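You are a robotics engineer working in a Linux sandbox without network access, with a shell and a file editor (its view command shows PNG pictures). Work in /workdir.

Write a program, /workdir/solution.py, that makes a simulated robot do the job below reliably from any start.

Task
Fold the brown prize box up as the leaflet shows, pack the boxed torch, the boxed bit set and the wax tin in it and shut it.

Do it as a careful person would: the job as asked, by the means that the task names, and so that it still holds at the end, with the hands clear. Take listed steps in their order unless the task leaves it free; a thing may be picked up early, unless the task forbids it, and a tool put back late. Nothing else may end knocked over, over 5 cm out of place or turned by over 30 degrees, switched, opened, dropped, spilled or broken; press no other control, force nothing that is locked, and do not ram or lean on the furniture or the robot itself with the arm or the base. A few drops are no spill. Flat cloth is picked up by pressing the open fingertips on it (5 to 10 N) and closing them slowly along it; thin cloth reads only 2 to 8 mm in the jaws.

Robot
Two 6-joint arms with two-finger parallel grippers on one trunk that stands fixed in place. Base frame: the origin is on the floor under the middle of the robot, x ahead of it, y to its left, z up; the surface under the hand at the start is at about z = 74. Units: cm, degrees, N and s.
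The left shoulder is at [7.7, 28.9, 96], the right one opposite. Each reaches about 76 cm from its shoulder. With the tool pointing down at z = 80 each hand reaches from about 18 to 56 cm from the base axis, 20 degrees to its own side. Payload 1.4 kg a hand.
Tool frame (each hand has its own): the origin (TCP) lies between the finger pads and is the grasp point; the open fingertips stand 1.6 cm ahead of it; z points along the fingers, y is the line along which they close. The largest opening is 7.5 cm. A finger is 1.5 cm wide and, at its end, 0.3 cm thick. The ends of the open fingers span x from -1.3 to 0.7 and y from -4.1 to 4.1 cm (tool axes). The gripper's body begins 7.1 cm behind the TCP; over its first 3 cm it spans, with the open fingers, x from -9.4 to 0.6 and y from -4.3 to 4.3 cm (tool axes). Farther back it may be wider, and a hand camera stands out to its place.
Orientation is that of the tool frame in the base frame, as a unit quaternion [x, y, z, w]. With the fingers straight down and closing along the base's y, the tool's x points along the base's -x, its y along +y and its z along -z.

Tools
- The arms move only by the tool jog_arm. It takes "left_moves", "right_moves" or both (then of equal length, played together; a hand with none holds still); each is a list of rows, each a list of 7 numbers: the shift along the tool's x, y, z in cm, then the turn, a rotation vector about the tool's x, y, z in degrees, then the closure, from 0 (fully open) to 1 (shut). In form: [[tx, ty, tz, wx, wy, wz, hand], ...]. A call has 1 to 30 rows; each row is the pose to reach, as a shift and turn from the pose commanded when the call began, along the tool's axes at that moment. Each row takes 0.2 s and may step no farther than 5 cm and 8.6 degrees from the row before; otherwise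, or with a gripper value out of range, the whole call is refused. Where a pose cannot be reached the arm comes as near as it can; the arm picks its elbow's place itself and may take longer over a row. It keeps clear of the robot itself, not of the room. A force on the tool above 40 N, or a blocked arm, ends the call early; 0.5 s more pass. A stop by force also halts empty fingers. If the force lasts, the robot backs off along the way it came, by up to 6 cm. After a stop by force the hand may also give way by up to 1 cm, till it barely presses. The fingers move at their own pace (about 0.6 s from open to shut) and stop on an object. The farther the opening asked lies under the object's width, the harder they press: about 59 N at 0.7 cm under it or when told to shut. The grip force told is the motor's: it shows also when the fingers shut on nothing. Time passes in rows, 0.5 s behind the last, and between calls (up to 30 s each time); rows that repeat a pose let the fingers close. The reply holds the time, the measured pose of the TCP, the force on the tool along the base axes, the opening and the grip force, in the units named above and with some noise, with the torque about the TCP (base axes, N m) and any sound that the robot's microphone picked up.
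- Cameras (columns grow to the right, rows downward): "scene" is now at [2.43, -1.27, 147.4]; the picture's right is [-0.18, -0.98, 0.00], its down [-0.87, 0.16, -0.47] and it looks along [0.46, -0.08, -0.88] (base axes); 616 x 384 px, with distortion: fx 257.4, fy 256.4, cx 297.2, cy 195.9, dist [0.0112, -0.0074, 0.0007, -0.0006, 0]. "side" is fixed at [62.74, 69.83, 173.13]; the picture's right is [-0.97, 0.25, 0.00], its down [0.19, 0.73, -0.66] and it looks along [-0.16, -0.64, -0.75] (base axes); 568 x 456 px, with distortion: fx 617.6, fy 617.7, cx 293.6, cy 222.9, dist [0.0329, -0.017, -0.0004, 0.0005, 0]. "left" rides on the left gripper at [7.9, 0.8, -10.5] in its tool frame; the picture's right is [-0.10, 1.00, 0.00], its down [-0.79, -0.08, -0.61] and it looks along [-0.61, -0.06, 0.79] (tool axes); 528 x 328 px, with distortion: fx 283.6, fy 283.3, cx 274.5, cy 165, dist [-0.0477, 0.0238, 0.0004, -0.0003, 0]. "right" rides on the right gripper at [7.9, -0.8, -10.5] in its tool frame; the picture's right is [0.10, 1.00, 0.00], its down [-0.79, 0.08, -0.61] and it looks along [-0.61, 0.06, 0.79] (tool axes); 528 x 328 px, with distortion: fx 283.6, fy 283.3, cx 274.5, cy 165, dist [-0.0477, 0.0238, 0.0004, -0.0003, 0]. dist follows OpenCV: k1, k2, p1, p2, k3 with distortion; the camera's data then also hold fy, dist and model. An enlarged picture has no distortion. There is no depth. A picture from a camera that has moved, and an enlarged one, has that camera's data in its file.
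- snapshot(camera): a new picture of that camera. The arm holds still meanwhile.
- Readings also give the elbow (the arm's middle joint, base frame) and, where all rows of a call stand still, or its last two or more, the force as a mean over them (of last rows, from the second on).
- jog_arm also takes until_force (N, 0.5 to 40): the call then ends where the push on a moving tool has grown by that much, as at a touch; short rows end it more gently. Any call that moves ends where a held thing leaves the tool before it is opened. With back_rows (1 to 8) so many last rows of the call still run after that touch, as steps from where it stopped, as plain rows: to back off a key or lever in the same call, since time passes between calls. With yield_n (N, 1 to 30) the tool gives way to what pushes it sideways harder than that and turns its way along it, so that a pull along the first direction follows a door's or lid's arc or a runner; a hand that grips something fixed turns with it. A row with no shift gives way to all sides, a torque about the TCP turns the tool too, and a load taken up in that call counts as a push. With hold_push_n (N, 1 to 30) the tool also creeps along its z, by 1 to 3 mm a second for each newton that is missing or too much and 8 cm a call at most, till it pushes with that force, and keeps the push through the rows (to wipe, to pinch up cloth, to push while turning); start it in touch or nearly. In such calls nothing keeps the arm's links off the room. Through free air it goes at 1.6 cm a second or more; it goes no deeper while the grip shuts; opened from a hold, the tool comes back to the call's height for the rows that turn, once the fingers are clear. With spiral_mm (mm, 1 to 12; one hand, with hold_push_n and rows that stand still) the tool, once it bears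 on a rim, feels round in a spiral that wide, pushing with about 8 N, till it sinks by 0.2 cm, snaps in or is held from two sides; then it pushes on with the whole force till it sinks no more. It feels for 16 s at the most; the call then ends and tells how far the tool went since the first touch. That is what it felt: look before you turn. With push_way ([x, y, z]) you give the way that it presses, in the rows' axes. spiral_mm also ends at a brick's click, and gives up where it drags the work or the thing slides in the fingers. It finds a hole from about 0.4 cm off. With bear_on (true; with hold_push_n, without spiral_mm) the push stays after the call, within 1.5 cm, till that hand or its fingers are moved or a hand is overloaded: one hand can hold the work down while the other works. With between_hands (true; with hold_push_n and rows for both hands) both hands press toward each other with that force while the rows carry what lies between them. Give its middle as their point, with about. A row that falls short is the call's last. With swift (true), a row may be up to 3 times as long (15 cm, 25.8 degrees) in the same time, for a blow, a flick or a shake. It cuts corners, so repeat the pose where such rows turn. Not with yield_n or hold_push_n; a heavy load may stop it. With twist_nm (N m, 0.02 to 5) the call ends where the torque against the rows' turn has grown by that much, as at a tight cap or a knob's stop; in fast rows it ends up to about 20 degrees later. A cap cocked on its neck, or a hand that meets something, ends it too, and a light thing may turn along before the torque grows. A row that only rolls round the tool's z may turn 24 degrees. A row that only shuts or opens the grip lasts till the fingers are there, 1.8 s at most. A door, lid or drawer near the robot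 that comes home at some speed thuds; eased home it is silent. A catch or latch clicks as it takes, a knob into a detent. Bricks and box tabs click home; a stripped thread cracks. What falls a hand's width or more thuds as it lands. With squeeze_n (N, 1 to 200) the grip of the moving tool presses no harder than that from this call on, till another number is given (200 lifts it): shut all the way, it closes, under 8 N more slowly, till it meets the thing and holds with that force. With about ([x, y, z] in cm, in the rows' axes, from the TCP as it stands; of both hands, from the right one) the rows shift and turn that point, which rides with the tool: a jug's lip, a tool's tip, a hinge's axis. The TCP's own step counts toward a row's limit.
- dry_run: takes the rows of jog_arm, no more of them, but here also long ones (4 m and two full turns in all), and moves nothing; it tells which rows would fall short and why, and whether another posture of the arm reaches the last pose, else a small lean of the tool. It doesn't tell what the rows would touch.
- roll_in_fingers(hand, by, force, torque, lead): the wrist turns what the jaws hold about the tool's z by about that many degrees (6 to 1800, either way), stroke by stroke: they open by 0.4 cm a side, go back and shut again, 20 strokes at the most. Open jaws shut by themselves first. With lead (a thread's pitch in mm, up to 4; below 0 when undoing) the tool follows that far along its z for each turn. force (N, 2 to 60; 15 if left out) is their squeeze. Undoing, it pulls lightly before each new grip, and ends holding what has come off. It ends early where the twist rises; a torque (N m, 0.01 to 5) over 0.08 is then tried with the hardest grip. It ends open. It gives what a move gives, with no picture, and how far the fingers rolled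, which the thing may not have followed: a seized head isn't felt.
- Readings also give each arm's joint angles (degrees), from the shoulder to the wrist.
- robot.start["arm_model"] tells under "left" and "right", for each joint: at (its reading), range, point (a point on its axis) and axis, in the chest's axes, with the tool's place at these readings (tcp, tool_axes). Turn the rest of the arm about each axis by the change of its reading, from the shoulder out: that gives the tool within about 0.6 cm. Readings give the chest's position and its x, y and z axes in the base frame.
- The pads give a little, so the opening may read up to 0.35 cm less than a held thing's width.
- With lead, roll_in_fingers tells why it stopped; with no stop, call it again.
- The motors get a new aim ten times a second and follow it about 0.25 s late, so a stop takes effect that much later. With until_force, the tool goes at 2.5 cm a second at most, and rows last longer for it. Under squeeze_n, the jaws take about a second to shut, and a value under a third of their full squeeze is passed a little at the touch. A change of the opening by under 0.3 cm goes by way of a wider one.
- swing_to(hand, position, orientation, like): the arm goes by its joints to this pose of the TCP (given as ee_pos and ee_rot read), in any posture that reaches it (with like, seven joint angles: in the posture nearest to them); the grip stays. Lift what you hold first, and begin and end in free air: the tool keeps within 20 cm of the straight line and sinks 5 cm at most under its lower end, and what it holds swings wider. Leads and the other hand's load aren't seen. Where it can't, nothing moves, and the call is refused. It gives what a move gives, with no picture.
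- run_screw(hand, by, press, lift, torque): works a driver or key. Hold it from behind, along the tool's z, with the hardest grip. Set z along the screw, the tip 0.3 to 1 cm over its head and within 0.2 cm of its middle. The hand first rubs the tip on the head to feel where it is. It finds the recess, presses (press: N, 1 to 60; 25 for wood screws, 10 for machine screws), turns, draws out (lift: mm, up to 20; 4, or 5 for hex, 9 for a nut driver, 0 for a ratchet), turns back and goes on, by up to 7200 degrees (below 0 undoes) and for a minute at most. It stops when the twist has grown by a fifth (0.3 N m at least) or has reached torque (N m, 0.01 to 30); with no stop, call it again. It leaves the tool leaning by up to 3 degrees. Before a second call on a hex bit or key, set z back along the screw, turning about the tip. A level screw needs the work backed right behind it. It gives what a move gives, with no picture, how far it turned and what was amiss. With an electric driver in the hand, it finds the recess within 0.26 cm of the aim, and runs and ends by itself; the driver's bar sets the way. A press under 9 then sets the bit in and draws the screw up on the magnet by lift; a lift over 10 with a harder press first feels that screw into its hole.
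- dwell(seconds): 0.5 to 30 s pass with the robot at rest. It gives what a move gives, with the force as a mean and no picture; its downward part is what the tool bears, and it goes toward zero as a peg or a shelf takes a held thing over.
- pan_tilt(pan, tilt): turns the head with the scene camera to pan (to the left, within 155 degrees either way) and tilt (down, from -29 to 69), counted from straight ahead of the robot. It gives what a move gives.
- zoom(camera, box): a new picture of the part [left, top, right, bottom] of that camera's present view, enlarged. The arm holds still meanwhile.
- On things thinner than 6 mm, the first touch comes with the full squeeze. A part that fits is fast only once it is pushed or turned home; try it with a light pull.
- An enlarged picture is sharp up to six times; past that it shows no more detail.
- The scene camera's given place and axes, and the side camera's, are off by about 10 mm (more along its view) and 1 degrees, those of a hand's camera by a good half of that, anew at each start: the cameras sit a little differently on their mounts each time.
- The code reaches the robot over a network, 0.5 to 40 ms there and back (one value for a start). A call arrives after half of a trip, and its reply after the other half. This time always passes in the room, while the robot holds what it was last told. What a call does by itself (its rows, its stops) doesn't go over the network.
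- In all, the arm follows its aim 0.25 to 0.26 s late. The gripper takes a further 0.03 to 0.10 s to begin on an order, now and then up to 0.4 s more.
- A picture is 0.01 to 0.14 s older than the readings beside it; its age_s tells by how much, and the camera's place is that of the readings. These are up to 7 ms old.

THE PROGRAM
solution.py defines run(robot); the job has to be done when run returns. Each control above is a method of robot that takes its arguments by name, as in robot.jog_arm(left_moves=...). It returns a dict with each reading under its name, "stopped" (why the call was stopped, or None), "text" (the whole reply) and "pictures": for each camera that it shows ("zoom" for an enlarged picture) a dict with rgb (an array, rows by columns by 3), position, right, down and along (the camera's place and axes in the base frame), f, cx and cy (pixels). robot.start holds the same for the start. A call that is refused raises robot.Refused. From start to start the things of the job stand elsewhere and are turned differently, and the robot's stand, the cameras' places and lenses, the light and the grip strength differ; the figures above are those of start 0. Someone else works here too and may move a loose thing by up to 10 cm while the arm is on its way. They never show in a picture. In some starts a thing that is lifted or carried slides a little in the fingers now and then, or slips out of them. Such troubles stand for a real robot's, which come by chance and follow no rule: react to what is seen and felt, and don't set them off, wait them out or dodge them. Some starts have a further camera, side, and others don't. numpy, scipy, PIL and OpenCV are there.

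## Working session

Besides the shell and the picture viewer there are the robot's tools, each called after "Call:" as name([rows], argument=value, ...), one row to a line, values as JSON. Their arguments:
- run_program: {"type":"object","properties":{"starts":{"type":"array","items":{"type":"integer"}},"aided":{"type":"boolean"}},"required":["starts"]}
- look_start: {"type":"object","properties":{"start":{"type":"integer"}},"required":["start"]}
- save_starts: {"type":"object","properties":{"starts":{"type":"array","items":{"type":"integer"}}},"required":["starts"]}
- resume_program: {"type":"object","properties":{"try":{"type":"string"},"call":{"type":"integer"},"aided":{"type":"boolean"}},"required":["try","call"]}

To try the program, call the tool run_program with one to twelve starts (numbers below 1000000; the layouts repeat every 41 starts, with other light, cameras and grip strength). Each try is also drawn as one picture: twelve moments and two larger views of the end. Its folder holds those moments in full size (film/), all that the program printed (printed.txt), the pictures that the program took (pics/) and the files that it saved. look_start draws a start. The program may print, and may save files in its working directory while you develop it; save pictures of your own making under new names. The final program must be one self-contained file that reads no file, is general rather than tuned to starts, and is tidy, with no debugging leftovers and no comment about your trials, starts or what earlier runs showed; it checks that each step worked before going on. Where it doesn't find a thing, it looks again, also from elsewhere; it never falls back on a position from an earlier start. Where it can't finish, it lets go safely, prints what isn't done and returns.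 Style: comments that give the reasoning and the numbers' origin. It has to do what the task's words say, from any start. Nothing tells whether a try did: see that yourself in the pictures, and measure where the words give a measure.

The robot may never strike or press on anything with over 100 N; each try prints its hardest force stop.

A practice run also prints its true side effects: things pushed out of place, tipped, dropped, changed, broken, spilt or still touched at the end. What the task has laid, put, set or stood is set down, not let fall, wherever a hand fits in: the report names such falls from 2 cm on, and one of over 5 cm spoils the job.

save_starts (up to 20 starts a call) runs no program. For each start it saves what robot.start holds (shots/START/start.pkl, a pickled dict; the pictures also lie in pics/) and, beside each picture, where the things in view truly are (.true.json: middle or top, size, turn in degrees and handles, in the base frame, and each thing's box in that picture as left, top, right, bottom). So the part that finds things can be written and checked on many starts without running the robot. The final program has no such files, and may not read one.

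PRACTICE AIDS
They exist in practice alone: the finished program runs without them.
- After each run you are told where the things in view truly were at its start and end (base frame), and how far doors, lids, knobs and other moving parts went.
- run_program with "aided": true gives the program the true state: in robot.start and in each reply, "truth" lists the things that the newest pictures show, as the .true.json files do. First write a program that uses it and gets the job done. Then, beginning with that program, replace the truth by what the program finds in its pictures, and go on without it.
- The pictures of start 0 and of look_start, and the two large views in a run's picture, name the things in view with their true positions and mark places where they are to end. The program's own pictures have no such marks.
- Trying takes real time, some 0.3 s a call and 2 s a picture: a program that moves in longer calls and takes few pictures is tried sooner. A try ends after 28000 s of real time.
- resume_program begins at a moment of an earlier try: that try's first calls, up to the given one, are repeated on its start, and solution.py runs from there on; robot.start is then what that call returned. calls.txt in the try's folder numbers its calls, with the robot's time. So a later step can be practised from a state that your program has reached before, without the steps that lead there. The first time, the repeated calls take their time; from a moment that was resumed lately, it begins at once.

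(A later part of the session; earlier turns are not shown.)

Call:
run_program(starts=[41,11,12,13,14,15,16,18], aided=true)

```text
start 41: the program crashed; ended at 2 s after 1 calls; force stops 0; side effects: none; picture: runs/084_start41/film.png
truly, at the start (base frame, cm): brown prize box middle [49.1, -15.5, 74.1], turned 173.0 degrees; boxed torch middle [52.1, 10.9, 75.3], turned -61.0 degrees; brown prize box inside top [49.0, -15.7, 74.3], turned 173.0 degrees; boxed bit set middle [43.3, 13.5, 75.0], turned 120.0 degrees; wax tin middle [28.7, 2.6, 75.0], turned -83.0 degrees; brown prize box right side middle [38.4, -14.3, 74.1], turned to 0.0 degrees (shut 90.0, open 0.0); brown prize box right back ear middle [37.3, -23.9, 74.1], turned to 0.0 degrees (shut 90.0, open 0.0); thumb nut middle [35.2, 40.5, 74.6], turned -90.0 degrees; brown prize box right front ear middle [39.6, -4.5, 74.1], turned to -0.0 degrees (shut 90.0, open 0.0); thumb nut middle [35.2, 34.5, 74.6], turned -90.0 degrees; brown prize box back wall middle [47.9, -25.2, 74.1], turned to -0.0 degrees (shut 90.0, open 0.0); steel ball middle [42.3, 39.0, 75.9], turned -90.0 degrees; brown prize box front wall middle [50.2, -5.9, 74.1], turned to -0.0 degrees (shut 90.0, open 0.0); brown prize box right lid wing middle [37.1, -33.5, 74.1], turned to 0.0 degrees (shut 90.0, open 0.0); steel ball middle [42.3, 35.0, 75.9], turned -90.0 degrees; brown prize box wall top middle [50.5, -3.5, 74.1], turned to 0.0 degrees (shut 90.0, open 0.0)
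truly, at the end (base frame, cm): brown prize box middle [49.1, -15.5, 74.1], turned 173.0 degrees; boxed torch middle [52.1, 10.9, 75.3], turned -61.0 degrees; brown prize box inside top [49.0, -15.7, 74.3], turned 173.0 degrees; boxed bit set middle [43.3, 13.5, 75.0], turned 120.0 degrees; wax tin middle [28.7, 2.6, 75.0], turned -83.0 degrees; thumb nut middle [35.2, 34.5, 74.6], turned -90.0 degrees; thumb nut middle [35.2, 40.5, 74.6], turned -90.0 degrees; steel ball middle [42.3, 35.0, 75.9], turned -90.0 degrees; brown prize box right lid wing middle [37.1, -33.5, 74.1], turned to 0.0 degrees (shut 90.0, open 0.0); steel ball middle [42.3, 39.0, 75.9], turned -90.0 degrees; steel ball middle [42.3, 31.0, 75.9], turned -90.0 degrees; steel ball middle [42.3, 27.0, 75.9], turned -90.0 degrees; brown prize box right back ear middle [37.3, -23.9, 74.1], turned to 0.0 degrees (shut 90.0, open 0.0); teal cell middle [46.5, 37.2, 75.7], turned -90.0 degrees; teal cell middle [46.5, 28.8, 75.7], turned -90.0 degrees; brown prize box lid flap middle [45.8, -43.0, 74.1], turned to 0.0 degrees (shut 90.0, open 0.0)
truly, parts that move: brown prize box right side turns from 90 (shut) to 0 (open) degrees: 0 at the start, 0 to 0 on the way, 0 at the end; brown prize box right back ear turns from 90 (shut) to 0 (open) degrees: 0 at the start, 0 to 0 on the way, 0 at the end; brown prize box right front ear turns from 90 (shut) to 0 (open) degrees: -0 at the start, -0 to -0 on the way, -0 at the end; brown prize box back wall turns from 90 (shut) to 0 (open) degrees: -0 at the start, -0 to -0 on the way, -0 at the end; brown prize box front wall turns from 90 (shut) to 0 (open) degrees: -0 at the start, -0 to -0 on the way, -0 at the end; brown prize box right lid wing turns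 from 90 (shut) to 0 (open) degrees: 0 at the start, 0 to 0 on the way, 0 at the end; brown prize box wall top turns from 90 (shut) to 0 (open) degrees: 0 at the start, 0 to 0 on the way, 0 at the end; brown prize box lid flap turns from 90 (shut) to 0 (open) degrees: 0 at the start, 0 to 0 on the way, 0 at the end

end call 1 t 2.2 cpu 0
Traceback (most recent call last):
  File "solution.py", line 2352, in run
    try: script(robot)
         ~~~~~~^^^^^^^
  File "solution.py", line 2430, in script
    job.survey(); vars(job).pop('survey',0); print('room',job.leaflet.p,job.leaflet.yaw,job.table_edge.p,job.table_edge.yaw,job.wall,job.clutter); job.work(); job.summary+=' DONE'
    ~~~~~~~~~~^^
  File "solution.py", line 1332, in survey
    self.run({hand: self.through(hand, [arm.parked], FULL_OPENING) for hand, arm in self.arms.items()})
    ~~~~~~~~^^^^^^^^^^^^^^^^^^^^^^^^^^^^^^^^^^^^^^^^^^^^^^^^^^^^^^^^^^^^^^^^^^^^^^^^^^^^^^^^^^^^^^^^^^^
  File "solution.py", line 924, in run
    why = self.play(paths, **options)
  File "solution.py", line 864, in play
    why = reply["stopped"] or ("out of reach" if "out of reach" in reply["text"] else None)
          ~~~~~^^^^^^^^^^^
TypeError: 'NoneType' object is not subscriptable

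start 11: the program crashed; ended at 2 s after 1 calls; force stops 0; side effects: none; picture: runs/084_start11/film.png
truly, at the start (base frame, cm): brown prize box middle [45.7, -12.9, 74.1], turned 180.0 degrees; boxed torch middle [34.8, 23.8, 75.3], turned 65.0 degrees; brown prize box inside top [45.7, -13.1, 74.3], turned 180.0 degrees; boxed bit set middle [52.1, 19.7, 75.0], turned -27.0 degrees; wax tin middle [37.3, 9.2, 75.0], turned 137.0 degrees; steel ball middle [42.3, 32.0, 75.9], turned -90.0 degrees; brown prize box right side middle [35.0, -12.9, 74.1], turned to 0.0 degrees (shut 90.0, open 0.0); steel ball middle [42.3, 36.0, 75.9], turned -90.0 degrees; teal cell middle [46.5, 33.8, 75.7], turned -90.0 degrees; brown prize box right back ear middle [35.0, -22.5, 74.1], turned to 0.0 degrees (shut 90.0, open 0.0); brown prize box right front ear middle [35.1, -3.0, 74.1], turned to -0.0 degrees (shut 90.0, open 0.0); thumb nut middle [35.2, 39.5, 74.6], turned -90.0 degrees; steel ball middle [42.3, 40.0, 75.9], turned -90.0 degrees; brown prize box inner wall middle [45.8, 1.5, 74.1], turned to 0.0 degrees (shut 90.0, open 0.0); brown prize box back wall middle [45.6, -22.7, 74.1], turned to -0.0 degrees (shut 90.0, open 0.0); control board middle [51.4, 38.0, 76.8], turned -90.0 degrees
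truly, at the end (base frame, cm): brown prize box middle [45.7, -12.9, 74.1], turned 180.0 degrees; boxed torch middle [34.8, 23.8, 75.3], turned 65.0 degrees; brown prize box inside top [45.7, -13.1, 74.3], turned 180.0 degrees; boxed bit set middle [52.1, 19.7, 75.0], turned -27.0 degrees; wax tin middle [37.3, 9.2, 75.0], turned 137.0 degrees; thumb nut middle [35.2, 39.5, 74.6], turned -90.0 degrees; brown prize box right lid wing middle [35.8, -32.1, 74.1], turned to 0.0 degrees (shut 90.0, open 0.0); thumb nut middle [35.2, 45.5, 74.6], turned -90.0 degrees; steel ball middle [42.3, 36.0, 75.9], turned -90.0 degrees; steel ball middle [42.3, 32.0, 75.9], turned -90.0 degrees; steel ball middle [42.3, 40.0, 75.9], turned -90.0 degrees; steel ball middle [42.3, 44.0, 75.9], turned -90.0 degrees; brown prize box right back ear middle [35.0, -22.5, 74.1], turned to 0.0 degrees (shut 90.0, open 0.0); teal cell middle [46.5, 33.8, 75.7], turned -90.0 degrees; teal cell middle [46.5, 42.2, 75.7], turned -90.0 degrees; brown prize box lid middle [45.6, -31.9, 74.1], turned to 0.0 degrees (shut 90.0, open 0.0)
truly, parts that move: brown prize box right side turns from 90 (shut) to 0 (open) degrees: 0 at the start, 0 to 0 on the way, 0 at the end; brown prize box right back ear turns from 90 (shut) to 0 (open) degrees: 0 at the start, 0 to 0 on the way, 0 at the end; brown prize box right front ear turns from 90 (shut) to 0 (open) degrees: -0 at the start, -0 to -0 on the way, -0 at the end; brown prize box inner wall turns from 90 (shut) to 0 (open) degrees: 0 at the start, 0 to 0 on the way, 0 at the end; brown prize box back wall turns from 90 (shut) to 0 (open) degrees: -0 at the start, -0 to -0 on the way, -0 at the end; brown prize box right lid wing turns from 90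 (shut) to 0 (open) degrees: 0 at the start, 0 to 0 on the way, 0 at the end; brown prize box lid turns from 90 (shut) to 0 (open) degrees: 0 at the start, 0 to 0 on the way, 0 at the end

end call 1 t 2.2 cpu 0
Traceback (most recent call last):
  File "solution.py", line 2352, in run
    try: script(robot)
         ~~~~~~^^^^^^^
  File "solution.py", line 2430, in script
    job.survey(); vars(job).pop('survey',0); print('room',job.leaflet.p,job.leaflet.yaw,job.table_edge.p,job.table_edge.yaw,job.wall,job.clutter); job.work(); job.summary+=' DONE'
    ~~~~~~~~~~^^
  File "solution.py", line 1332, in survey
    self.run({hand: self.through(hand, [arm.parked], FULL_OPENING) for hand, arm in self.arms.items()})
    ~~~~~~~~^^^^^^^^^^^^^^^^^^^^^^^^^^^^^^^^^^^^^^^^^^^^^^^^^^^^^^^^^^^^^^^^^^^^^^^^^^^^^^^^^^^^^^^^^^^
  File "solution.py", line 924, in run
    why = self.play(paths, **options)
  File "solution.py", line 864, in play
    why = reply["stopped"] or ("out of reach" if "out of reach" in reply["text"] else None)
          ~~~~~^^^^^^^^^^^
TypeError: 'NoneType' object is not subscriptable

start 12: the program crashed; ended at 2 s after 1 calls; force stops 0; side effects: none; picture: runs/084_start12/film.png
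truly, at the start (base frame, cm): brown prize box middle [41.4, -19.1, 74.1], turned -160.0 degrees; boxed torch middle [48.9, 20.2, 75.3], turned 10.0 degrees; brown prize box inside top [41.4, -19.3, 74.3], turned -160.0 degrees; boxed bit set middle [48.3, 9.0, 75.0], turned -77.0 degrees; wax tin middle [38.5, 5.4, 75.0], turned -42.0 degrees; brown prize box right side middle [31.3, -22.8, 74.1], turned to 0.0 degrees (shut 90.0, open 0.0); thumb nut middle [35.2, 45.5, 74.6], turned -90.0 degrees; thumb nut middle [35.2, 39.5, 74.6], turned -90.0 degrees; brown prize box right front ear middle [28.0, -13.5, 74.1], turned to -0.0 degrees (shut 90.0, open 0.0); brown prize box front wall middle [38.1, -10.0, 74.1], turned to -0.0 degrees (shut 90.0, open 0.0); brown prize box right back ear middle [34.6, -31.9, 74.1], turned to 0.0 degrees (shut 90.0, open 0.0); steel ball middle [42.3, 44.0, 75.9], turned -90.0 degrees; steel ball middle [42.3, 40.0, 75.9], turned -90.0 degrees; brown prize box back wall middle [44.7, -28.3, 74.1], turned to -0.0 degrees (shut 90.0, open 0.0); brown prize box wall top middle [37.2, -7.7, 74.1], turned to 0.0 degrees (shut 90.0, open 0.0); steel ball middle [42.3, 36.0, 75.9], turned -90.0 degrees
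truly, at the end (base frame, cm): brown prize box middle [41.4, -19.1, 74.1], turned -160.0 degrees; boxed torch middle [48.9, 20.2, 75.3], turned 10.0 degrees; brown prize box inside top [41.4, -19.3, 74.3], turned -160.0 degrees; boxed bit set middle [48.3, 9.0, 75.0], turned -77.0 degrees; wax tin middle [38.5, 5.4, 75.0], turned -42.0 degrees; thumb nut middle [35.2, 39.5, 74.6], turned -90.0 degrees; brown prize box right back ear middle [34.6, -31.9, 74.1], turned to 0.0 degrees (shut 90.0, open 0.0); thumb nut middle [35.2, 45.5, 74.6], turned -90.0 degrees; steel ball middle [42.3, 36.0, 75.9], turned -90.0 degrees; brown prize box right lid wing middle [38.8, -40.5, 74.1], turned to 0.0 degrees (shut 90.0, open 0.0); brown prize box right side middle [31.3, -22.8, 74.1], turned to 0.0 degrees (shut 90.0, open 0.0); steel ball middle [42.3, 32.0, 75.9], turned -90.0 degrees; steel ball middle [42.3, 40.0, 75.9], turned -90.0 degrees; steel ball middle [42.3, 44.0, 75.9], turned -90.0 degrees; teal cell middle [46.5, 33.8, 75.7], turned -90.0 degrees; teal cell middle [46.5, 42.2, 75.7], turned -90.0 degrees
truly, parts that move: brown prize box right side turns from 90 (shut) to 0 (open) degrees: 0 at the start, 0 to 0 on the way, 0 at the end; brown prize box right front ear turns from 90 (shut) to 0 (open) degrees: -0 at the start, -0 to -0 on the way, -0 at the end; brown prize box front wall turns from 90 (shut) to 0 (open) degrees: -0 at the start, -0 to -0 on the way, -0 at the end; brown prize box right back ear turns from 90 (shut) to 0 (open) degrees: 0 at the start, 0 to 0 on the way, 0 at the end; brown prize box back wall turns from 90 (shut) to 0 (open) degrees: -0 at the start, -0 to -0 on the way, -0 at the end; brown prize box wall top turns from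 90 (shut) to 0 (open) degrees: 0 at the start, 0 to 0 on the way, 0 at the end; brown prize box right lid wing turns from 90 (shut) to 0 (open) degrees: 0 at the start, 0 to 0 on the way, 0 at the end

end call 1 t 2.0 cpu 0
Traceback (most recent call last):
  File "solution.py", line 2352, in run
    try: script(robot)
         ~~~~~~^^^^^^^
  File "solution.py", line 2430, in script
    job.survey(); vars(job).pop('survey',0); print('room',job.leaflet.p,job.leaflet.yaw,job.table_edge.p,job.table_edge.yaw,job.wall,job.clutter); job.work(); job.summary+=' DONE'
    ~~~~~~~~~~^^
  File "solution.py", line 1332, in survey
    self.run({hand: self.through(hand, [arm.parked], FULL_OPENING) for hand, arm in self.arms.items()})
    ~~~~~~~~^^^^^^^^^^^^^^^^^^^^^^^^^^^^^^^^^^^^^^^^^^^^^^^^^^^^^^^^^^^^^^^^^^^^^^^^^^^^^^^^^^^^^^^^^^^
  File "solution.py", line 924, in run
    why = self.play(paths, **options)
  File "solution.py", line 864, in play
    why = reply["stopped"] or ("out of reach" if "out of reach" in reply["text"] else None)
          ~~~~~^^^^^^^^^^^
TypeError: 'NoneType' object is not subscriptable

start 13: the program crashed; ended at 2 s after 1 calls; force stops 0; side effects: none; picture: runs/084_start13/film.png
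truly, at the start (base frame, cm): brown prize box middle [47.3, -10.1, 74.1], turned 171.0 degrees; boxed torch middle [54.9, 20.5, 75.3], turned -165.0 degrees; brown prize box inside top [47.3, -10.3, 74.3], turned 171.0 degrees; boxed bit set middle [43.3, 22.5, 75.0], turned -42.0 degrees; wax tin middle [42.3, 13.8, 75.0], turned -8.0 degrees; brown prize box right back ear middle [35.2, -17.9, 74.1], turned to 0.0 degrees (shut 90.0, open 0.0); brown prize box right side middle [36.8, -8.4, 74.1], turned to 0.0 degrees (shut 90.0, open 0.0); brown prize box right lid wing middle [34.6, -27.5, 74.1], turned to 0.0 degrees (shut 90.0, open 0.0); brown prize box right front ear middle [38.4, 1.4, 74.1], turned to -0.0 degrees (shut 90.0, open 0.0); thumb nut middle [40.2, 45.5, 74.6], turned -90.0 degrees; brown prize box back wall middle [45.7, -19.7, 74.1], turned to -0.0 degrees (shut 90.0, open 0.0); thumb nut middle [40.2, 39.5, 74.6], turned -90.0 degrees; brown prize box lid middle [44.2, -28.8, 74.1], turned to 0.0 degrees (shut 90.0, open 0.0); brown prize box front wall middle [48.9, -0.5, 74.1], turned to -0.0 degrees (shut 90.0, open 0.0); steel ball middle [47.3, 44.0, 75.9], turned -90.0 degrees; brown prize box wall top middle [49.3, 1.8, 74.1], turned to 0.0 degrees (shut 90.0, open 0.0)
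truly, at the end (base frame, cm): brown prize box middle [47.3, -10.1, 74.1], turned 171.0 degrees; boxed torch middle [54.9, 20.5, 75.3], turned -165.0 degrees; brown prize box inside top [47.3, -10.3, 74.3], turned 171.0 degrees; boxed bit set middle [43.3, 22.5, 75.0], turned -42.0 degrees; wax tin middle [42.3, 13.8, 75.0], turned -8.0 degrees; brown prize box right lid wing middle [34.6, -27.5, 74.1], turned to 0.0 degrees (shut 90.0, open 0.0); thumb nut middle [40.2, 39.5, 74.6], turned -90.0 degrees; thumb nut middle [40.2, 45.5, 74.6], turned -90.0 degrees; brown prize box lid flap middle [42.8, -37.4, 74.1], turned to 0.0 degrees (shut 90.0, open 0.0); steel ball middle [47.3, 36.0, 75.9], turned -90.0 degrees; steel ball middle [47.3, 40.0, 75.9], turned -90.0 degrees; steel ball middle [47.3, 32.0, 75.9], turned -90.0 degrees; brown prize box lid middle [44.2, -28.8, 74.1], turned to 0.0 degrees (shut 90.0, open 0.0); brown prize box right back ear middle [35.2, -17.9, 74.1], turned to 0.0 degrees (shut 90.0, open 0.0); steel ball middle [47.3, 44.0, 75.9], turned -90.0 degrees; teal cell middle [51.5, 33.8, 75.7], turned -90.0 degrees
truly, parts that move: brown prize box right back ear turns from 90 (shut) to 0 (open) degrees: 0 at the start, 0 to 0 on the way, 0 at the end; brown prize box right side turns from 90 (shut) to 0 (open) degrees: 0 at the start, 0 to 0 on the way, 0 at the end; brown prize box right lid wing turns from 90 (shut) to 0 (open) degrees: 0 at the start, 0 to 0 on the way, 0 at the end; brown prize box right front ear turns from 90 (shut) to 0 (open) degrees: -0 at the start, -0 to -0 on the way, -0 at the end; brown prize box back wall turns from 90 (shut) to 0 (open) degrees: -0 at the start, -0 to -0 on the way, -0 at the end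; brown prize box lid turns from 90 (shut) to 0 (open) degrees: 0 at the start, 0 to 0 on the way, 0 at the end; brown prize box front wall turns from 90 (shut) to 0 (open) degrees: -0 at the start, -0 to -0 on the way, -0 at the end; brown prize box wall top turns from 90 (shut) to 0 (open) degrees: 0 at the start, 0 to 0 on the way, 0 at the end

end call 1 t 2.2 cpu 0
Traceback (most recent call last):
  File "solution.py", line 2352, in run
    try: script(robot)
         ~~~~~~^^^^^^^
  File "solution.py", line 2430, in script
    job.survey(); vars(job).pop('survey',0); print('room',job.leaflet.p,job.leaflet.yaw,job.table_edge.p,job.table_edge.yaw,job.wall,job.clutter); job.work(); job.summary+=' DONE'
    ~~~~~~~~~~^^
  File "solution.py", line 1332, in survey
    self.run({hand: self.through(hand, [arm.parked], FULL_OPENING) for hand, arm in self.arms.items()})
    ~~~~~~~~^^^^^^^^^^^^^^^^^^^^^^^^^^^^^^^^^^^^^^^^^^^^^^^^^^^^^^^^^^^^^^^^^^^^^^^^^^^^^^^^^^^^^^^^^^^
  File "solution.py", line 924, in run
    why = self.play(paths, **options)
  File "solution.py", line 864, in play
    why = reply["stopped"] or ("out of reach" if "out of reach" in reply["text"] else None)
          ~~~~~^^^^^^^^^^^
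TypeError: 'NoneType' object is not subscriptable

start 14: the program crashed; ended at 3 s after 1 calls; force stops 0; side effects: none; picture: runs/084_start14/film.png
truly, at the start (base frame, cm): brown prize box middle [37.2, -7.3, 74.1], turned 177.0 degrees; boxed torch middle [50.1, 17.0, 75.3], turned 160.0 degrees; brown prize box inside top [37.2, -7.4, 74.3], turned 177.0 degrees; boxed bit set middle [48.9, 26.0, 75.0], turned 94.0 degrees; wax tin middle [28.5, 23.2, 75.0], turned 115.0 degrees; brown prize box right side middle [26.5, -6.7, 74.1], turned to 0.0 degrees (shut 90.0, open 0.0); brown prize box right front ear middle [27.0, 3.1, 74.1], turned to -0.0 degrees (shut 90.0, open 0.0); brown prize box front wall middle [37.7, 2.4, 74.1], turned to -0.0 degrees (shut 90.0, open 0.0); brown prize box wall top middle [37.8, 4.8, 74.1], turned to 0.0 degrees (shut 90.0, open 0.0); brown prize box right back ear middle [26.0, -16.4, 74.1], turned to 0.0 degrees (shut 90.0, open 0.0); brown prize box inner wall middle [37.9, 7.2, 74.1], turned to 0.0 degrees (shut 90.0, open 0.0); brown prize box back wall middle [36.7, -17.0, 74.1], turned to -0.0 degrees (shut 90.0, open 0.0); steel ball middle [37.3, 37.0, 75.9], turned -90.0 degrees; brown prize box left side middle [47.9, -7.8, 74.1], turned to 0.0 degrees (shut 90.0, open 0.0); brown prize box left front ear middle [48.4, 2.0, 74.1], turned to -0.0 degrees (shut 90.0, open 0.0); steel ball middle [37.3, 41.0, 75.9], turned -90.0 degrees
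truly, at the end (base frame, cm): brown prize box middle [37.2, -7.3, 74.1], turned 177.0 degrees; boxed torch middle [50.1, 17.0, 75.3], turned 160.0 degrees; brown prize box inside top [37.2, -7.4, 74.3], turned 177.0 degrees; boxed bit set middle [48.9, 26.0, 75.0], turned 94.0 degrees; wax tin middle [28.5, 23.2, 75.0], turned 115.0 degrees; steel ball middle [37.3, 37.0, 75.9], turned -90.0 degrees; thumb nut middle [30.2, 44.5, 74.6], turned -90.0 degrees; steel ball middle [37.3, 41.0, 75.9], turned -90.0 degrees; brown prize box lid flap middle [35.8, -34.9, 74.1], turned to 0.0 degrees (shut 90.0, open 0.0); brown prize box right lid wing middle [26.5, -26.0, 74.1], turned to 0.0 degrees (shut 90.0, open 0.0); steel ball middle [37.3, 45.0, 75.9], turned -90.0 degrees; teal cell middle [41.5, 38.8, 75.7], turned -90.0 degrees; thumb nut middle [30.2, 50.5, 74.6], turned -90.0 degrees; steel ball middle [37.3, 49.0, 75.9], turned -90.0 degrees; brown prize box lid middle [36.2, -26.2, 74.1], turned to 0.0 degrees (shut 90.0, open 0.0); teal cell middle [41.5, 47.2, 75.7], turned -90.0 degrees
truly, parts that move: brown prize box right side turns from 90 (shut) to 0 (open) degrees: 0 at the start, 0 to 0 on the way, 0 at the end; brown prize box right front ear turns from 90 (shut) to 0 (open) degrees: -0 at the start, -0 to -0 on the way, -0 at the end; brown prize box front wall turns from 90 (shut) to 0 (open) degrees: -0 at the start, -0 to -0 on the way, -0 at the end; brown prize box wall top turns from 90 (shut) to 0 (open) degrees: 0 at the start, 0 to 0 on the way, 0 at the end; brown prize box right back ear turns from 90 (shut) to 0 (open) degrees: 0 at the start, 0 to 0 on the way, 0 at the end; brown prize box inner wall turns from 90 (shut) to 0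 (open) degrees: 0 at the start, 0 to 0 on the way, 0 at the end; brown prize box back wall turns from 90 (shut) to 0 (open) degrees: -0 at the start, -0 to -0 on the way, -0 at the end; brown prize box left side turns from 90 (shut) to 0 (open) degrees: 0 at the start, 0 to 0 on the way, 0 at the end

end call 1 t 2.8 cpu 0
Traceback (most recent call last):
  File "solution.py", line 2352, in run
    try: script(robot)
         ~~~~~~^^^^^^^
  File "solution.py", line 2430, in script
    job.survey(); vars(job).pop('survey',0); print('room',job.leaflet.p,job.leaflet.yaw,job.table_edge.p,job.table_edge.yaw,job.wall,job.clutter); job.work(); job.summary+=' DONE'
    ~~~~~~~~~~^^
  File "solution.py", line 1332, in survey
    self.run({hand: self.through(hand, [arm.parked], FULL_OPENING) for hand, arm in self.arms.items()})
    ~~~~~~~~^^^^^^^^^^^^^^^^^^^^^^^^^^^^^^^^^^^^^^^^^^^^^^^^^^^^^^^^^^^^^^^^^^^^^^^^^^^^^^^^^^^^^^^^^^^
  File "solution.py", line 924, in run
    why = self.play(paths, **options)
  File "solution.py", line 864, in play
    why = reply["stopped"] or ("out of reach" if "out of reach" in reply["text"] else None)
          ~~~~~^^^^^^^^^^^
TypeError: 'NoneType' object is not subscriptable

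start 15: the program crashed; ended at 3 s after 1 calls; force stops 0; side effects: none; picture: runs/084_start15/film.png
truly, at the start (base frame, cm): brown prize box middle [36.0, -8.9, 74.1], turned -176.0 degrees; boxed torch middle [51.0, 28.3, 75.3], turned -35.0 degrees; brown prize box inside top [36.0, -9.0, 74.3], turned -176.0 degrees; boxed bit set middle [40.3, 25.7, 75.0], turned -70.0 degrees; wax tin middle [31.8, 18.0, 75.0], turned -8.0 degrees; brown prize box right front ear middle [24.6, 0.2, 74.1], turned to -0.0 degrees (shut 90.0, open 0.0); brown prize box front wall middle [35.2, 0.8, 74.1], turned to -0.0 degrees (shut 90.0, open 0.0); brown prize box wall top middle [35.0, 3.2, 74.1], turned to 0.0 degrees (shut 90.0, open 0.0); brown prize box right side middle [25.3, -9.7, 74.1], turned to 0.0 degrees (shut 90.0, open 0.0); brown prize box inner wall middle [34.9, 5.6, 74.1], turned to 0.0 degrees (shut 90.0, open 0.0); steel ball middle [37.3, 37.0, 75.9], turned -90.0 degrees; steel ball middle [37.3, 41.0, 75.9], turned -90.0 degrees; teal cell middle [41.5, 38.8, 75.7], turned -90.0 degrees; thumb nut middle [30.2, 44.5, 74.6], turned -90.0 degrees; brown prize box right back ear middle [26.0, -19.3, 74.1], turned to 0.0 degrees (shut 90.0, open 0.0); brown prize box left front ear middle [45.9, 1.8, 74.1], turned to -0.0 degrees (shut 90.0, open 0.0)
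truly, at the end (base frame, cm): brown prize box middle [36.0, -8.9, 74.1], turned -176.0 degrees; boxed torch middle [51.0, 28.3, 75.3], turned -35.0 degrees; brown prize box inside top [36.0, -9.0, 74.3], turned -176.0 degrees; boxed bit set middle [40.3, 25.7, 75.0], turned -70.0 degrees; wax tin middle [31.8, 18.0, 75.0], turned -8.0 degrees; steel ball middle [37.3, 37.0, 75.9], turned -90.0 degrees; thumb nut middle [30.2, 44.5, 74.6], turned -90.0 degrees; brown prize box right lid wing middle [27.7, -28.7, 74.1], turned to 0.0 degrees (shut 90.0, open 0.0); steel ball middle [37.3, 41.0, 75.9], turned -90.0 degrees; steel ball middle [37.3, 45.0, 75.9], turned -90.0 degrees; brown prize box lid flap middle [38.1, -36.5, 74.1], turned to 0.0 degrees (shut 90.0, open 0.0); teal cell middle [41.5, 38.8, 75.7], turned -90.0 degrees; thumb nut middle [30.2, 50.5, 74.6], turned -90.0 degrees; steel ball middle [37.3, 49.0, 75.9], turned -90.0 degrees; brown prize box lid middle [37.4, -27.7, 74.1], turned to 0.0 degrees (shut 90.0, open 0.0); teal cell middle [41.5, 47.2, 75.7], turned -90.0 degrees
truly, parts that move: brown prize box right front ear turns from 90 (shut) to 0 (open) degrees: -0 at the start, -0 to -0 on the way, -0 at the end; brown prize box front wall turns from 90 (shut) to 0 (open) degrees: -0 at the start, -0 to -0 on the way, -0 at the end; brown prize box wall top turns from 90 (shut) to 0 (open) degrees: 0 at the start, 0 to 0 on the way, 0 at the end; brown prize box right side turns from 90 (shut) to 0 (open) degrees: 0 at the start, 0 to 0 on the way, 0 at the end; brown prize box inner wall turns from 90 (shut) to 0 (open) degrees: 0 at the start, 0 to 0 on the way, 0 at the end; brown prize box right back ear turns from 90 (shut) to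 0 (open) degrees: 0 at the start, 0 to 0 on the way, 0 at the end; brown prize box left front ear turns from 90 (shut) to 0 (open) degrees: -0 at the start, -0 to -0 on the way, -0 at the end; brown prize box right lid wing turns from 90 (shut) to 0 (open) degrees: 0 at the start, 0 to 0 on the way, 0 at the end

end call 1 t 3.0 cpu 0
Traceback (most recent call last):
  File "solution.py", line 2352, in run
    try: script(robot)
         ~~~~~~^^^^^^^
  File "solution.py", line 2430, in script
    job.survey(); vars(job).pop('survey',0); print('room',job.leaflet.p,job.leaflet.yaw,job.table_edge.p,job.table_edge.yaw,job.wall,job.clutter); job.work(); job.summary+=' DONE'
    ~~~~~~~~~~^^
  File "solution.py", line 1332, in survey
    self.run({hand: self.through(hand, [arm.parked], FULL_OPENING) for hand, arm in self.arms.items()})
    ~~~~~~~~^^^^^^^^^^^^^^^^^^^^^^^^^^^^^^^^^^^^^^^^^^^^^^^^^^^^^^^^^^^^^^^^^^^^^^^^^^^^^^^^^^^^^^^^^^^
  File "solution.py", line 924, in run
    why = self.play(paths, **options)
  File "solution.py", line 864, in play
    why = reply["stopped"] or ("out of reach" if "out of reach" in reply["text"] else None)
          ~~~~~^^^^^^^^^^^
TypeError: 'NoneType' object is not subscriptable

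start 16: the program crashed; ended at 2 s after 1 calls; force stops 0; side effects: none; picture: runs/084_start16/film.png
truly, at the start (base frame, cm): brown prize box middle [40.1, -11.9, 74.1], turned -177.0 degrees; boxed torch middle [54.6, 19.0, 75.3], turned -179.0 degrees; brown prize box inside top [40.1, -12.1, 74.3], turned -177.0 degrees; boxed bit set middle [30.2, 15.0, 75.0], turned -155.0 degrees; wax tin middle [40.4, 21.6, 75.0], turned 174.0 degrees; brown prize box right side middle [29.4, -12.4, 74.1], turned to 0.0 degrees (shut 90.0, open 0.0); brown prize box right front ear middle [29.0, -2.5, 74.1], turned to -0.0 degrees (shut 90.0, open 0.0); brown prize box right back ear middle [29.8, -22.0, 74.1], turned to 0.0 degrees (shut 90.0, open 0.0); brown prize box front wall middle [39.7, -2.2, 74.1], turned to -0.0 degrees (shut 90.0, open 0.0); steel ball middle [37.3, 32.0, 75.9], turned -90.0 degrees; brown prize box wall top middle [39.5, 0.2, 74.1], turned to 0.0 degrees (shut 90.0, open 0.0); brown prize box inner wall middle [39.4, 2.5, 74.1], turned to 0.0 degrees (shut 90.0, open 0.0); steel ball middle [37.3, 36.0, 75.9], turned -90.0 degrees; brown prize box back wall middle [40.5, -21.6, 74.1], turned to -0.0 degrees (shut 90.0, open 0.0); teal cell middle [41.5, 33.8, 75.7], turned -90.0 degrees; thumb nut middle [30.2, 39.5, 74.6], turned -90.0 degrees
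truly, at the end (base frame, cm): brown prize box middle [40.1, -11.9, 74.1], turned -177.0 degrees; boxed torch middle [54.6, 19.0, 75.3], turned -179.0 degrees; brown prize box inside top [40.1, -12.1, 74.3], turned -177.0 degrees; boxed bit set middle [30.2, 15.0, 75.0], turned -155.0 degrees; wax tin middle [40.4, 21.6, 75.0], turned 174.0 degrees; thumb nut middle [30.2, 39.5, 74.6], turned -90.0 degrees; steel ball middle [37.3, 36.0, 75.9], turned -90.0 degrees; steel ball middle [37.3, 32.0, 75.9], turned -90.0 degrees; steel ball middle [37.3, 40.0, 75.9], turned -90.0 degrees; thumb nut middle [30.2, 45.5, 74.6], turned -90.0 degrees; brown prize box right lid wing middle [31.2, -31.5, 74.1], turned to 0.0 degrees (shut 90.0, open 0.0); steel ball middle [37.3, 44.0, 75.9], turned -90.0 degrees; teal cell middle [41.5, 33.8, 75.7], turned -90.0 degrees; teal cell middle [41.5, 42.2, 75.7], turned -90.0 degrees; brown prize box right back ear middle [29.8, -22.0, 74.1], turned to 0.0 degrees (shut 90.0, open 0.0); brown prize box lid flap middle [41.3, -39.6, 74.1], turned to 0.0 degrees (shut 90.0, open 0.0)
truly, parts that move: brown prize box right side turns from 90 (shut) to 0 (open) degrees: 0 at the start, 0 to 0 on the way, 0 at the end; brown prize box right front ear turns from 90 (shut) to 0 (open) degrees: -0 at the start, -0 to -0 on the way, -0 at the end; brown prize box right back ear turns from 90 (shut) to 0 (open) degrees: 0 at the start, 0 to 0 on the way, 0 at the end; brown prize box front wall turns from 90 (shut) to 0 (open) degrees: -0 at the start, -0 to -0 on the way, -0 at the end; brown prize box wall top turns from 90 (shut) to 0 (open) degrees: 0 at the start, 0 to 0 on the way, 0 at the end; brown prize box inner wall turns from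 90 (shut) to 0 (open) degrees: 0 at the start, 0 to 0 on the way, 0 at the end; brown prize box back wall turns from 90 (shut) to 0 (open) degrees: -0 at the start, -0 to -0 on the way, -0 at the end; brown prize box right lid wing turns from 90 (shut) to 0 (open) degrees: 0 at the start, 0 to 0 on the way, 0 at the end

end call 1 t 2.4 cpu 0
Traceback (most recent call last):
  File "solution.py", line 2352, in run
    try: script(robot)
         ~~~~~~^^^^^^^
  File "solution.py", line 2430, in script
    job.survey(); vars(job).pop('survey',0); print('room',job.leaflet.p,job.leaflet.yaw,job.table_edge.p,job.table_edge.yaw,job.wall,job.clutter); job.work(); job.summary+=' DONE'
    ~~~~~~~~~~^^
  File "solution.py", line 1332, in survey
    self.run({hand: self.through(hand, [arm.parked], FULL_OPENING) for hand, arm in self.arms.items()})
    ~~~~~~~~^^^^^^^^^^^^^^^^^^^^^^^^^^^^^^^^^^^^^^^^^^^^^^^^^^^^^^^^^^^^^^^^^^^^^^^^^^^^^^^^^^^^^^^^^^^
  File "solution.py", line 924, in run
    why = self.play(paths, **options)
  File "solution.py", line 864, in play
    why = reply["stopped"] or ("out of reach" if "out of reach" in reply["text"] else None)
          ~~~~~^^^^^^^^^^^
TypeError: 'NoneType' object is not subscriptable

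start 18: the program crashed; ended at 2 s after 1 calls; force stops 0; side effects: none; picture: runs/084_start18/film.png
truly, at the start (base frame, cm): brown prize box middle [41.5, -15.0, 74.1], turned 180.0 degrees; boxed torch middle [44.2, 17.5, 75.3], turned -172.0 degrees; brown prize box inside top [41.5, -15.2, 74.3], turned 180.0 degrees; boxed bit set middle [50.6, 8.4, 75.0], turned -101.0 degrees; wax tin middle [58.8, 17.4, 75.0], turned 27.0 degrees; brown prize box right side middle [30.8, -15.0, 74.1], turned to 0.0 degrees (shut 90.0, open 0.0); brown prize box right front ear middle [30.9, -5.1, 74.1], turned to -0.0 degrees (shut 90.0, open 0.0); brown prize box front wall middle [41.6, -5.3, 74.1], turned to -0.0 degrees (shut 90.0, open 0.0); brown prize box right back ear middle [30.8, -24.7, 74.1], turned to 0.0 degrees (shut 90.0, open 0.0); brown prize box wall top middle [41.6, -2.9, 74.1], turned to 0.0 degrees (shut 90.0, open 0.0); brown prize box inner wall middle [41.6, -0.6, 74.1], turned to 0.0 degrees (shut 90.0, open 0.0); brown prize box back wall middle [41.5, -24.8, 74.1], turned to -0.0 degrees (shut 90.0, open 0.0); brown prize box left side middle [52.2, -15.1, 74.1], turned to 0.0 degrees (shut 90.0, open 0.0); steel ball middle [42.3, 27.0, 75.9], turned -90.0 degrees; brown prize box left front ear middle [52.3, -5.2, 74.1], turned to -0.0 degrees (shut 90.0, open 0.0); brown prize box right lid wing middle [31.7, -34.2, 74.1], turned to 0.0 degrees (shut 90.0, open 0.0)
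truly, at the end (base frame, cm): brown prize box middle [41.5, -15.0, 74.1], turned 180.0 degrees; boxed torch middle [44.2, 17.5, 75.3], turned -172.0 degrees; brown prize box inside top [41.5, -15.2, 74.3], turned 180.0 degrees; boxed bit set middle [50.6, 8.4, 75.0], turned -101.0 degrees; wax tin middle [58.8, 17.4, 75.0], turned 27.0 degrees; brown prize box right lid wing middle [31.7, -34.2, 74.1], turned to 0.0 degrees (shut 90.0, open 0.0); thumb nut middle [35.2, 34.5, 74.6], turned -90.0 degrees; thumb nut middle [35.2, 40.5, 74.6], turned -90.0 degrees; brown prize box right back ear middle [30.8, -24.7, 74.1], turned to 0.0 degrees (shut 90.0, open 0.0); steel ball middle [42.3, 35.0, 75.9], turned -90.0 degrees; steel ball middle [42.3, 39.0, 75.9], turned -90.0 degrees; steel ball middle [42.3, 31.0, 75.9], turned -90.0 degrees; brown prize box lid middle [41.5, -34.0, 74.1], turned to 0.0 degrees (shut 90.0, open 0.0); steel ball middle [42.3, 27.0, 75.9], turned -90.0 degrees; brown prize box lid flap middle [41.5, -42.7, 74.1], turned to 0.0 degrees (shut 90.0, open 0.0); teal cell middle [46.5, 37.2, 75.7], turned -90.0 degrees
truly, parts that move: brown prize box right side turns from 90 (shut) to 0 (open) degrees: 0 at the start, 0 to 0 on the way, 0 at the end; brown prize box right front ear turns from 90 (shut) to 0 (open) degrees: -0 at the start, -0 to -0 on the way, -0 at the end; brown prize box front wall turns from 90 (shut) to 0 (open) degrees: -0 at the start, -0 to -0 on the way, -0 at the end; brown prize box right back ear turns from 90 (shut) to 0 (open) degrees: 0 at the start, 0 to 0 on the way, 0 at the end; brown prize box wall top turns from 90 (shut) to 0 (open) degrees: 0 at the start, 0 to 0 on the way, 0 at the end; brown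 prize box inner wall turns from 90 (shut) to 0 (open) degrees: 0 at the start, 0 to 0 on the way, 0 at the end; brown prize box back wall turns from 90 (shut) to 0 (open) degrees: -0 at the start, -0 to -0 on the way, -0 at the end; brown prize box left side turns from 90 (shut) to 0 (open) degrees: 0 at the start, 0 to 0 on the way, 0 at the end

end call 1 t 2.4 cpu 0
Traceback (most recent call last):
  File "solution.py", line 2352, in run
    try: script(robot)
         ~~~~~~^^^^^^^
  File "solution.py", line 2430, in script
    job.survey(); vars(job).pop('survey',0); print('room',job.leaflet.p,job.leaflet.yaw,job.table_edge.p,job.table_edge.yaw,job.wall,job.clutter); job.work(); job.summary+=' DONE'
    ~~~~~~~~~~^^
  File "solution.py", line 1332, in survey
    self.run({hand: self.through(hand, [arm.parked], FULL_OPENING) for hand, arm in self.arms.items()})
    ~~~~~~~~^^^^^^^^^^^^^^^^^^^^^^^^^^^^^^^^^^^^^^^^^^^^^^^^^^^^^^^^^^^^^^^^^^^^^^^^^^^^^^^^^^^^^^^^^^^
  File "solution.py", line 924, in run
    why = self.play(paths, **options)
  File "solution.py", line 864, in play
    why = reply["stopped"] or ("out of reach" if "out of reach" in reply["text"] else None)
          ~~~~~^^^^^^^^^^^
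TypeError: 'NoneType' object is not subscriptable
```

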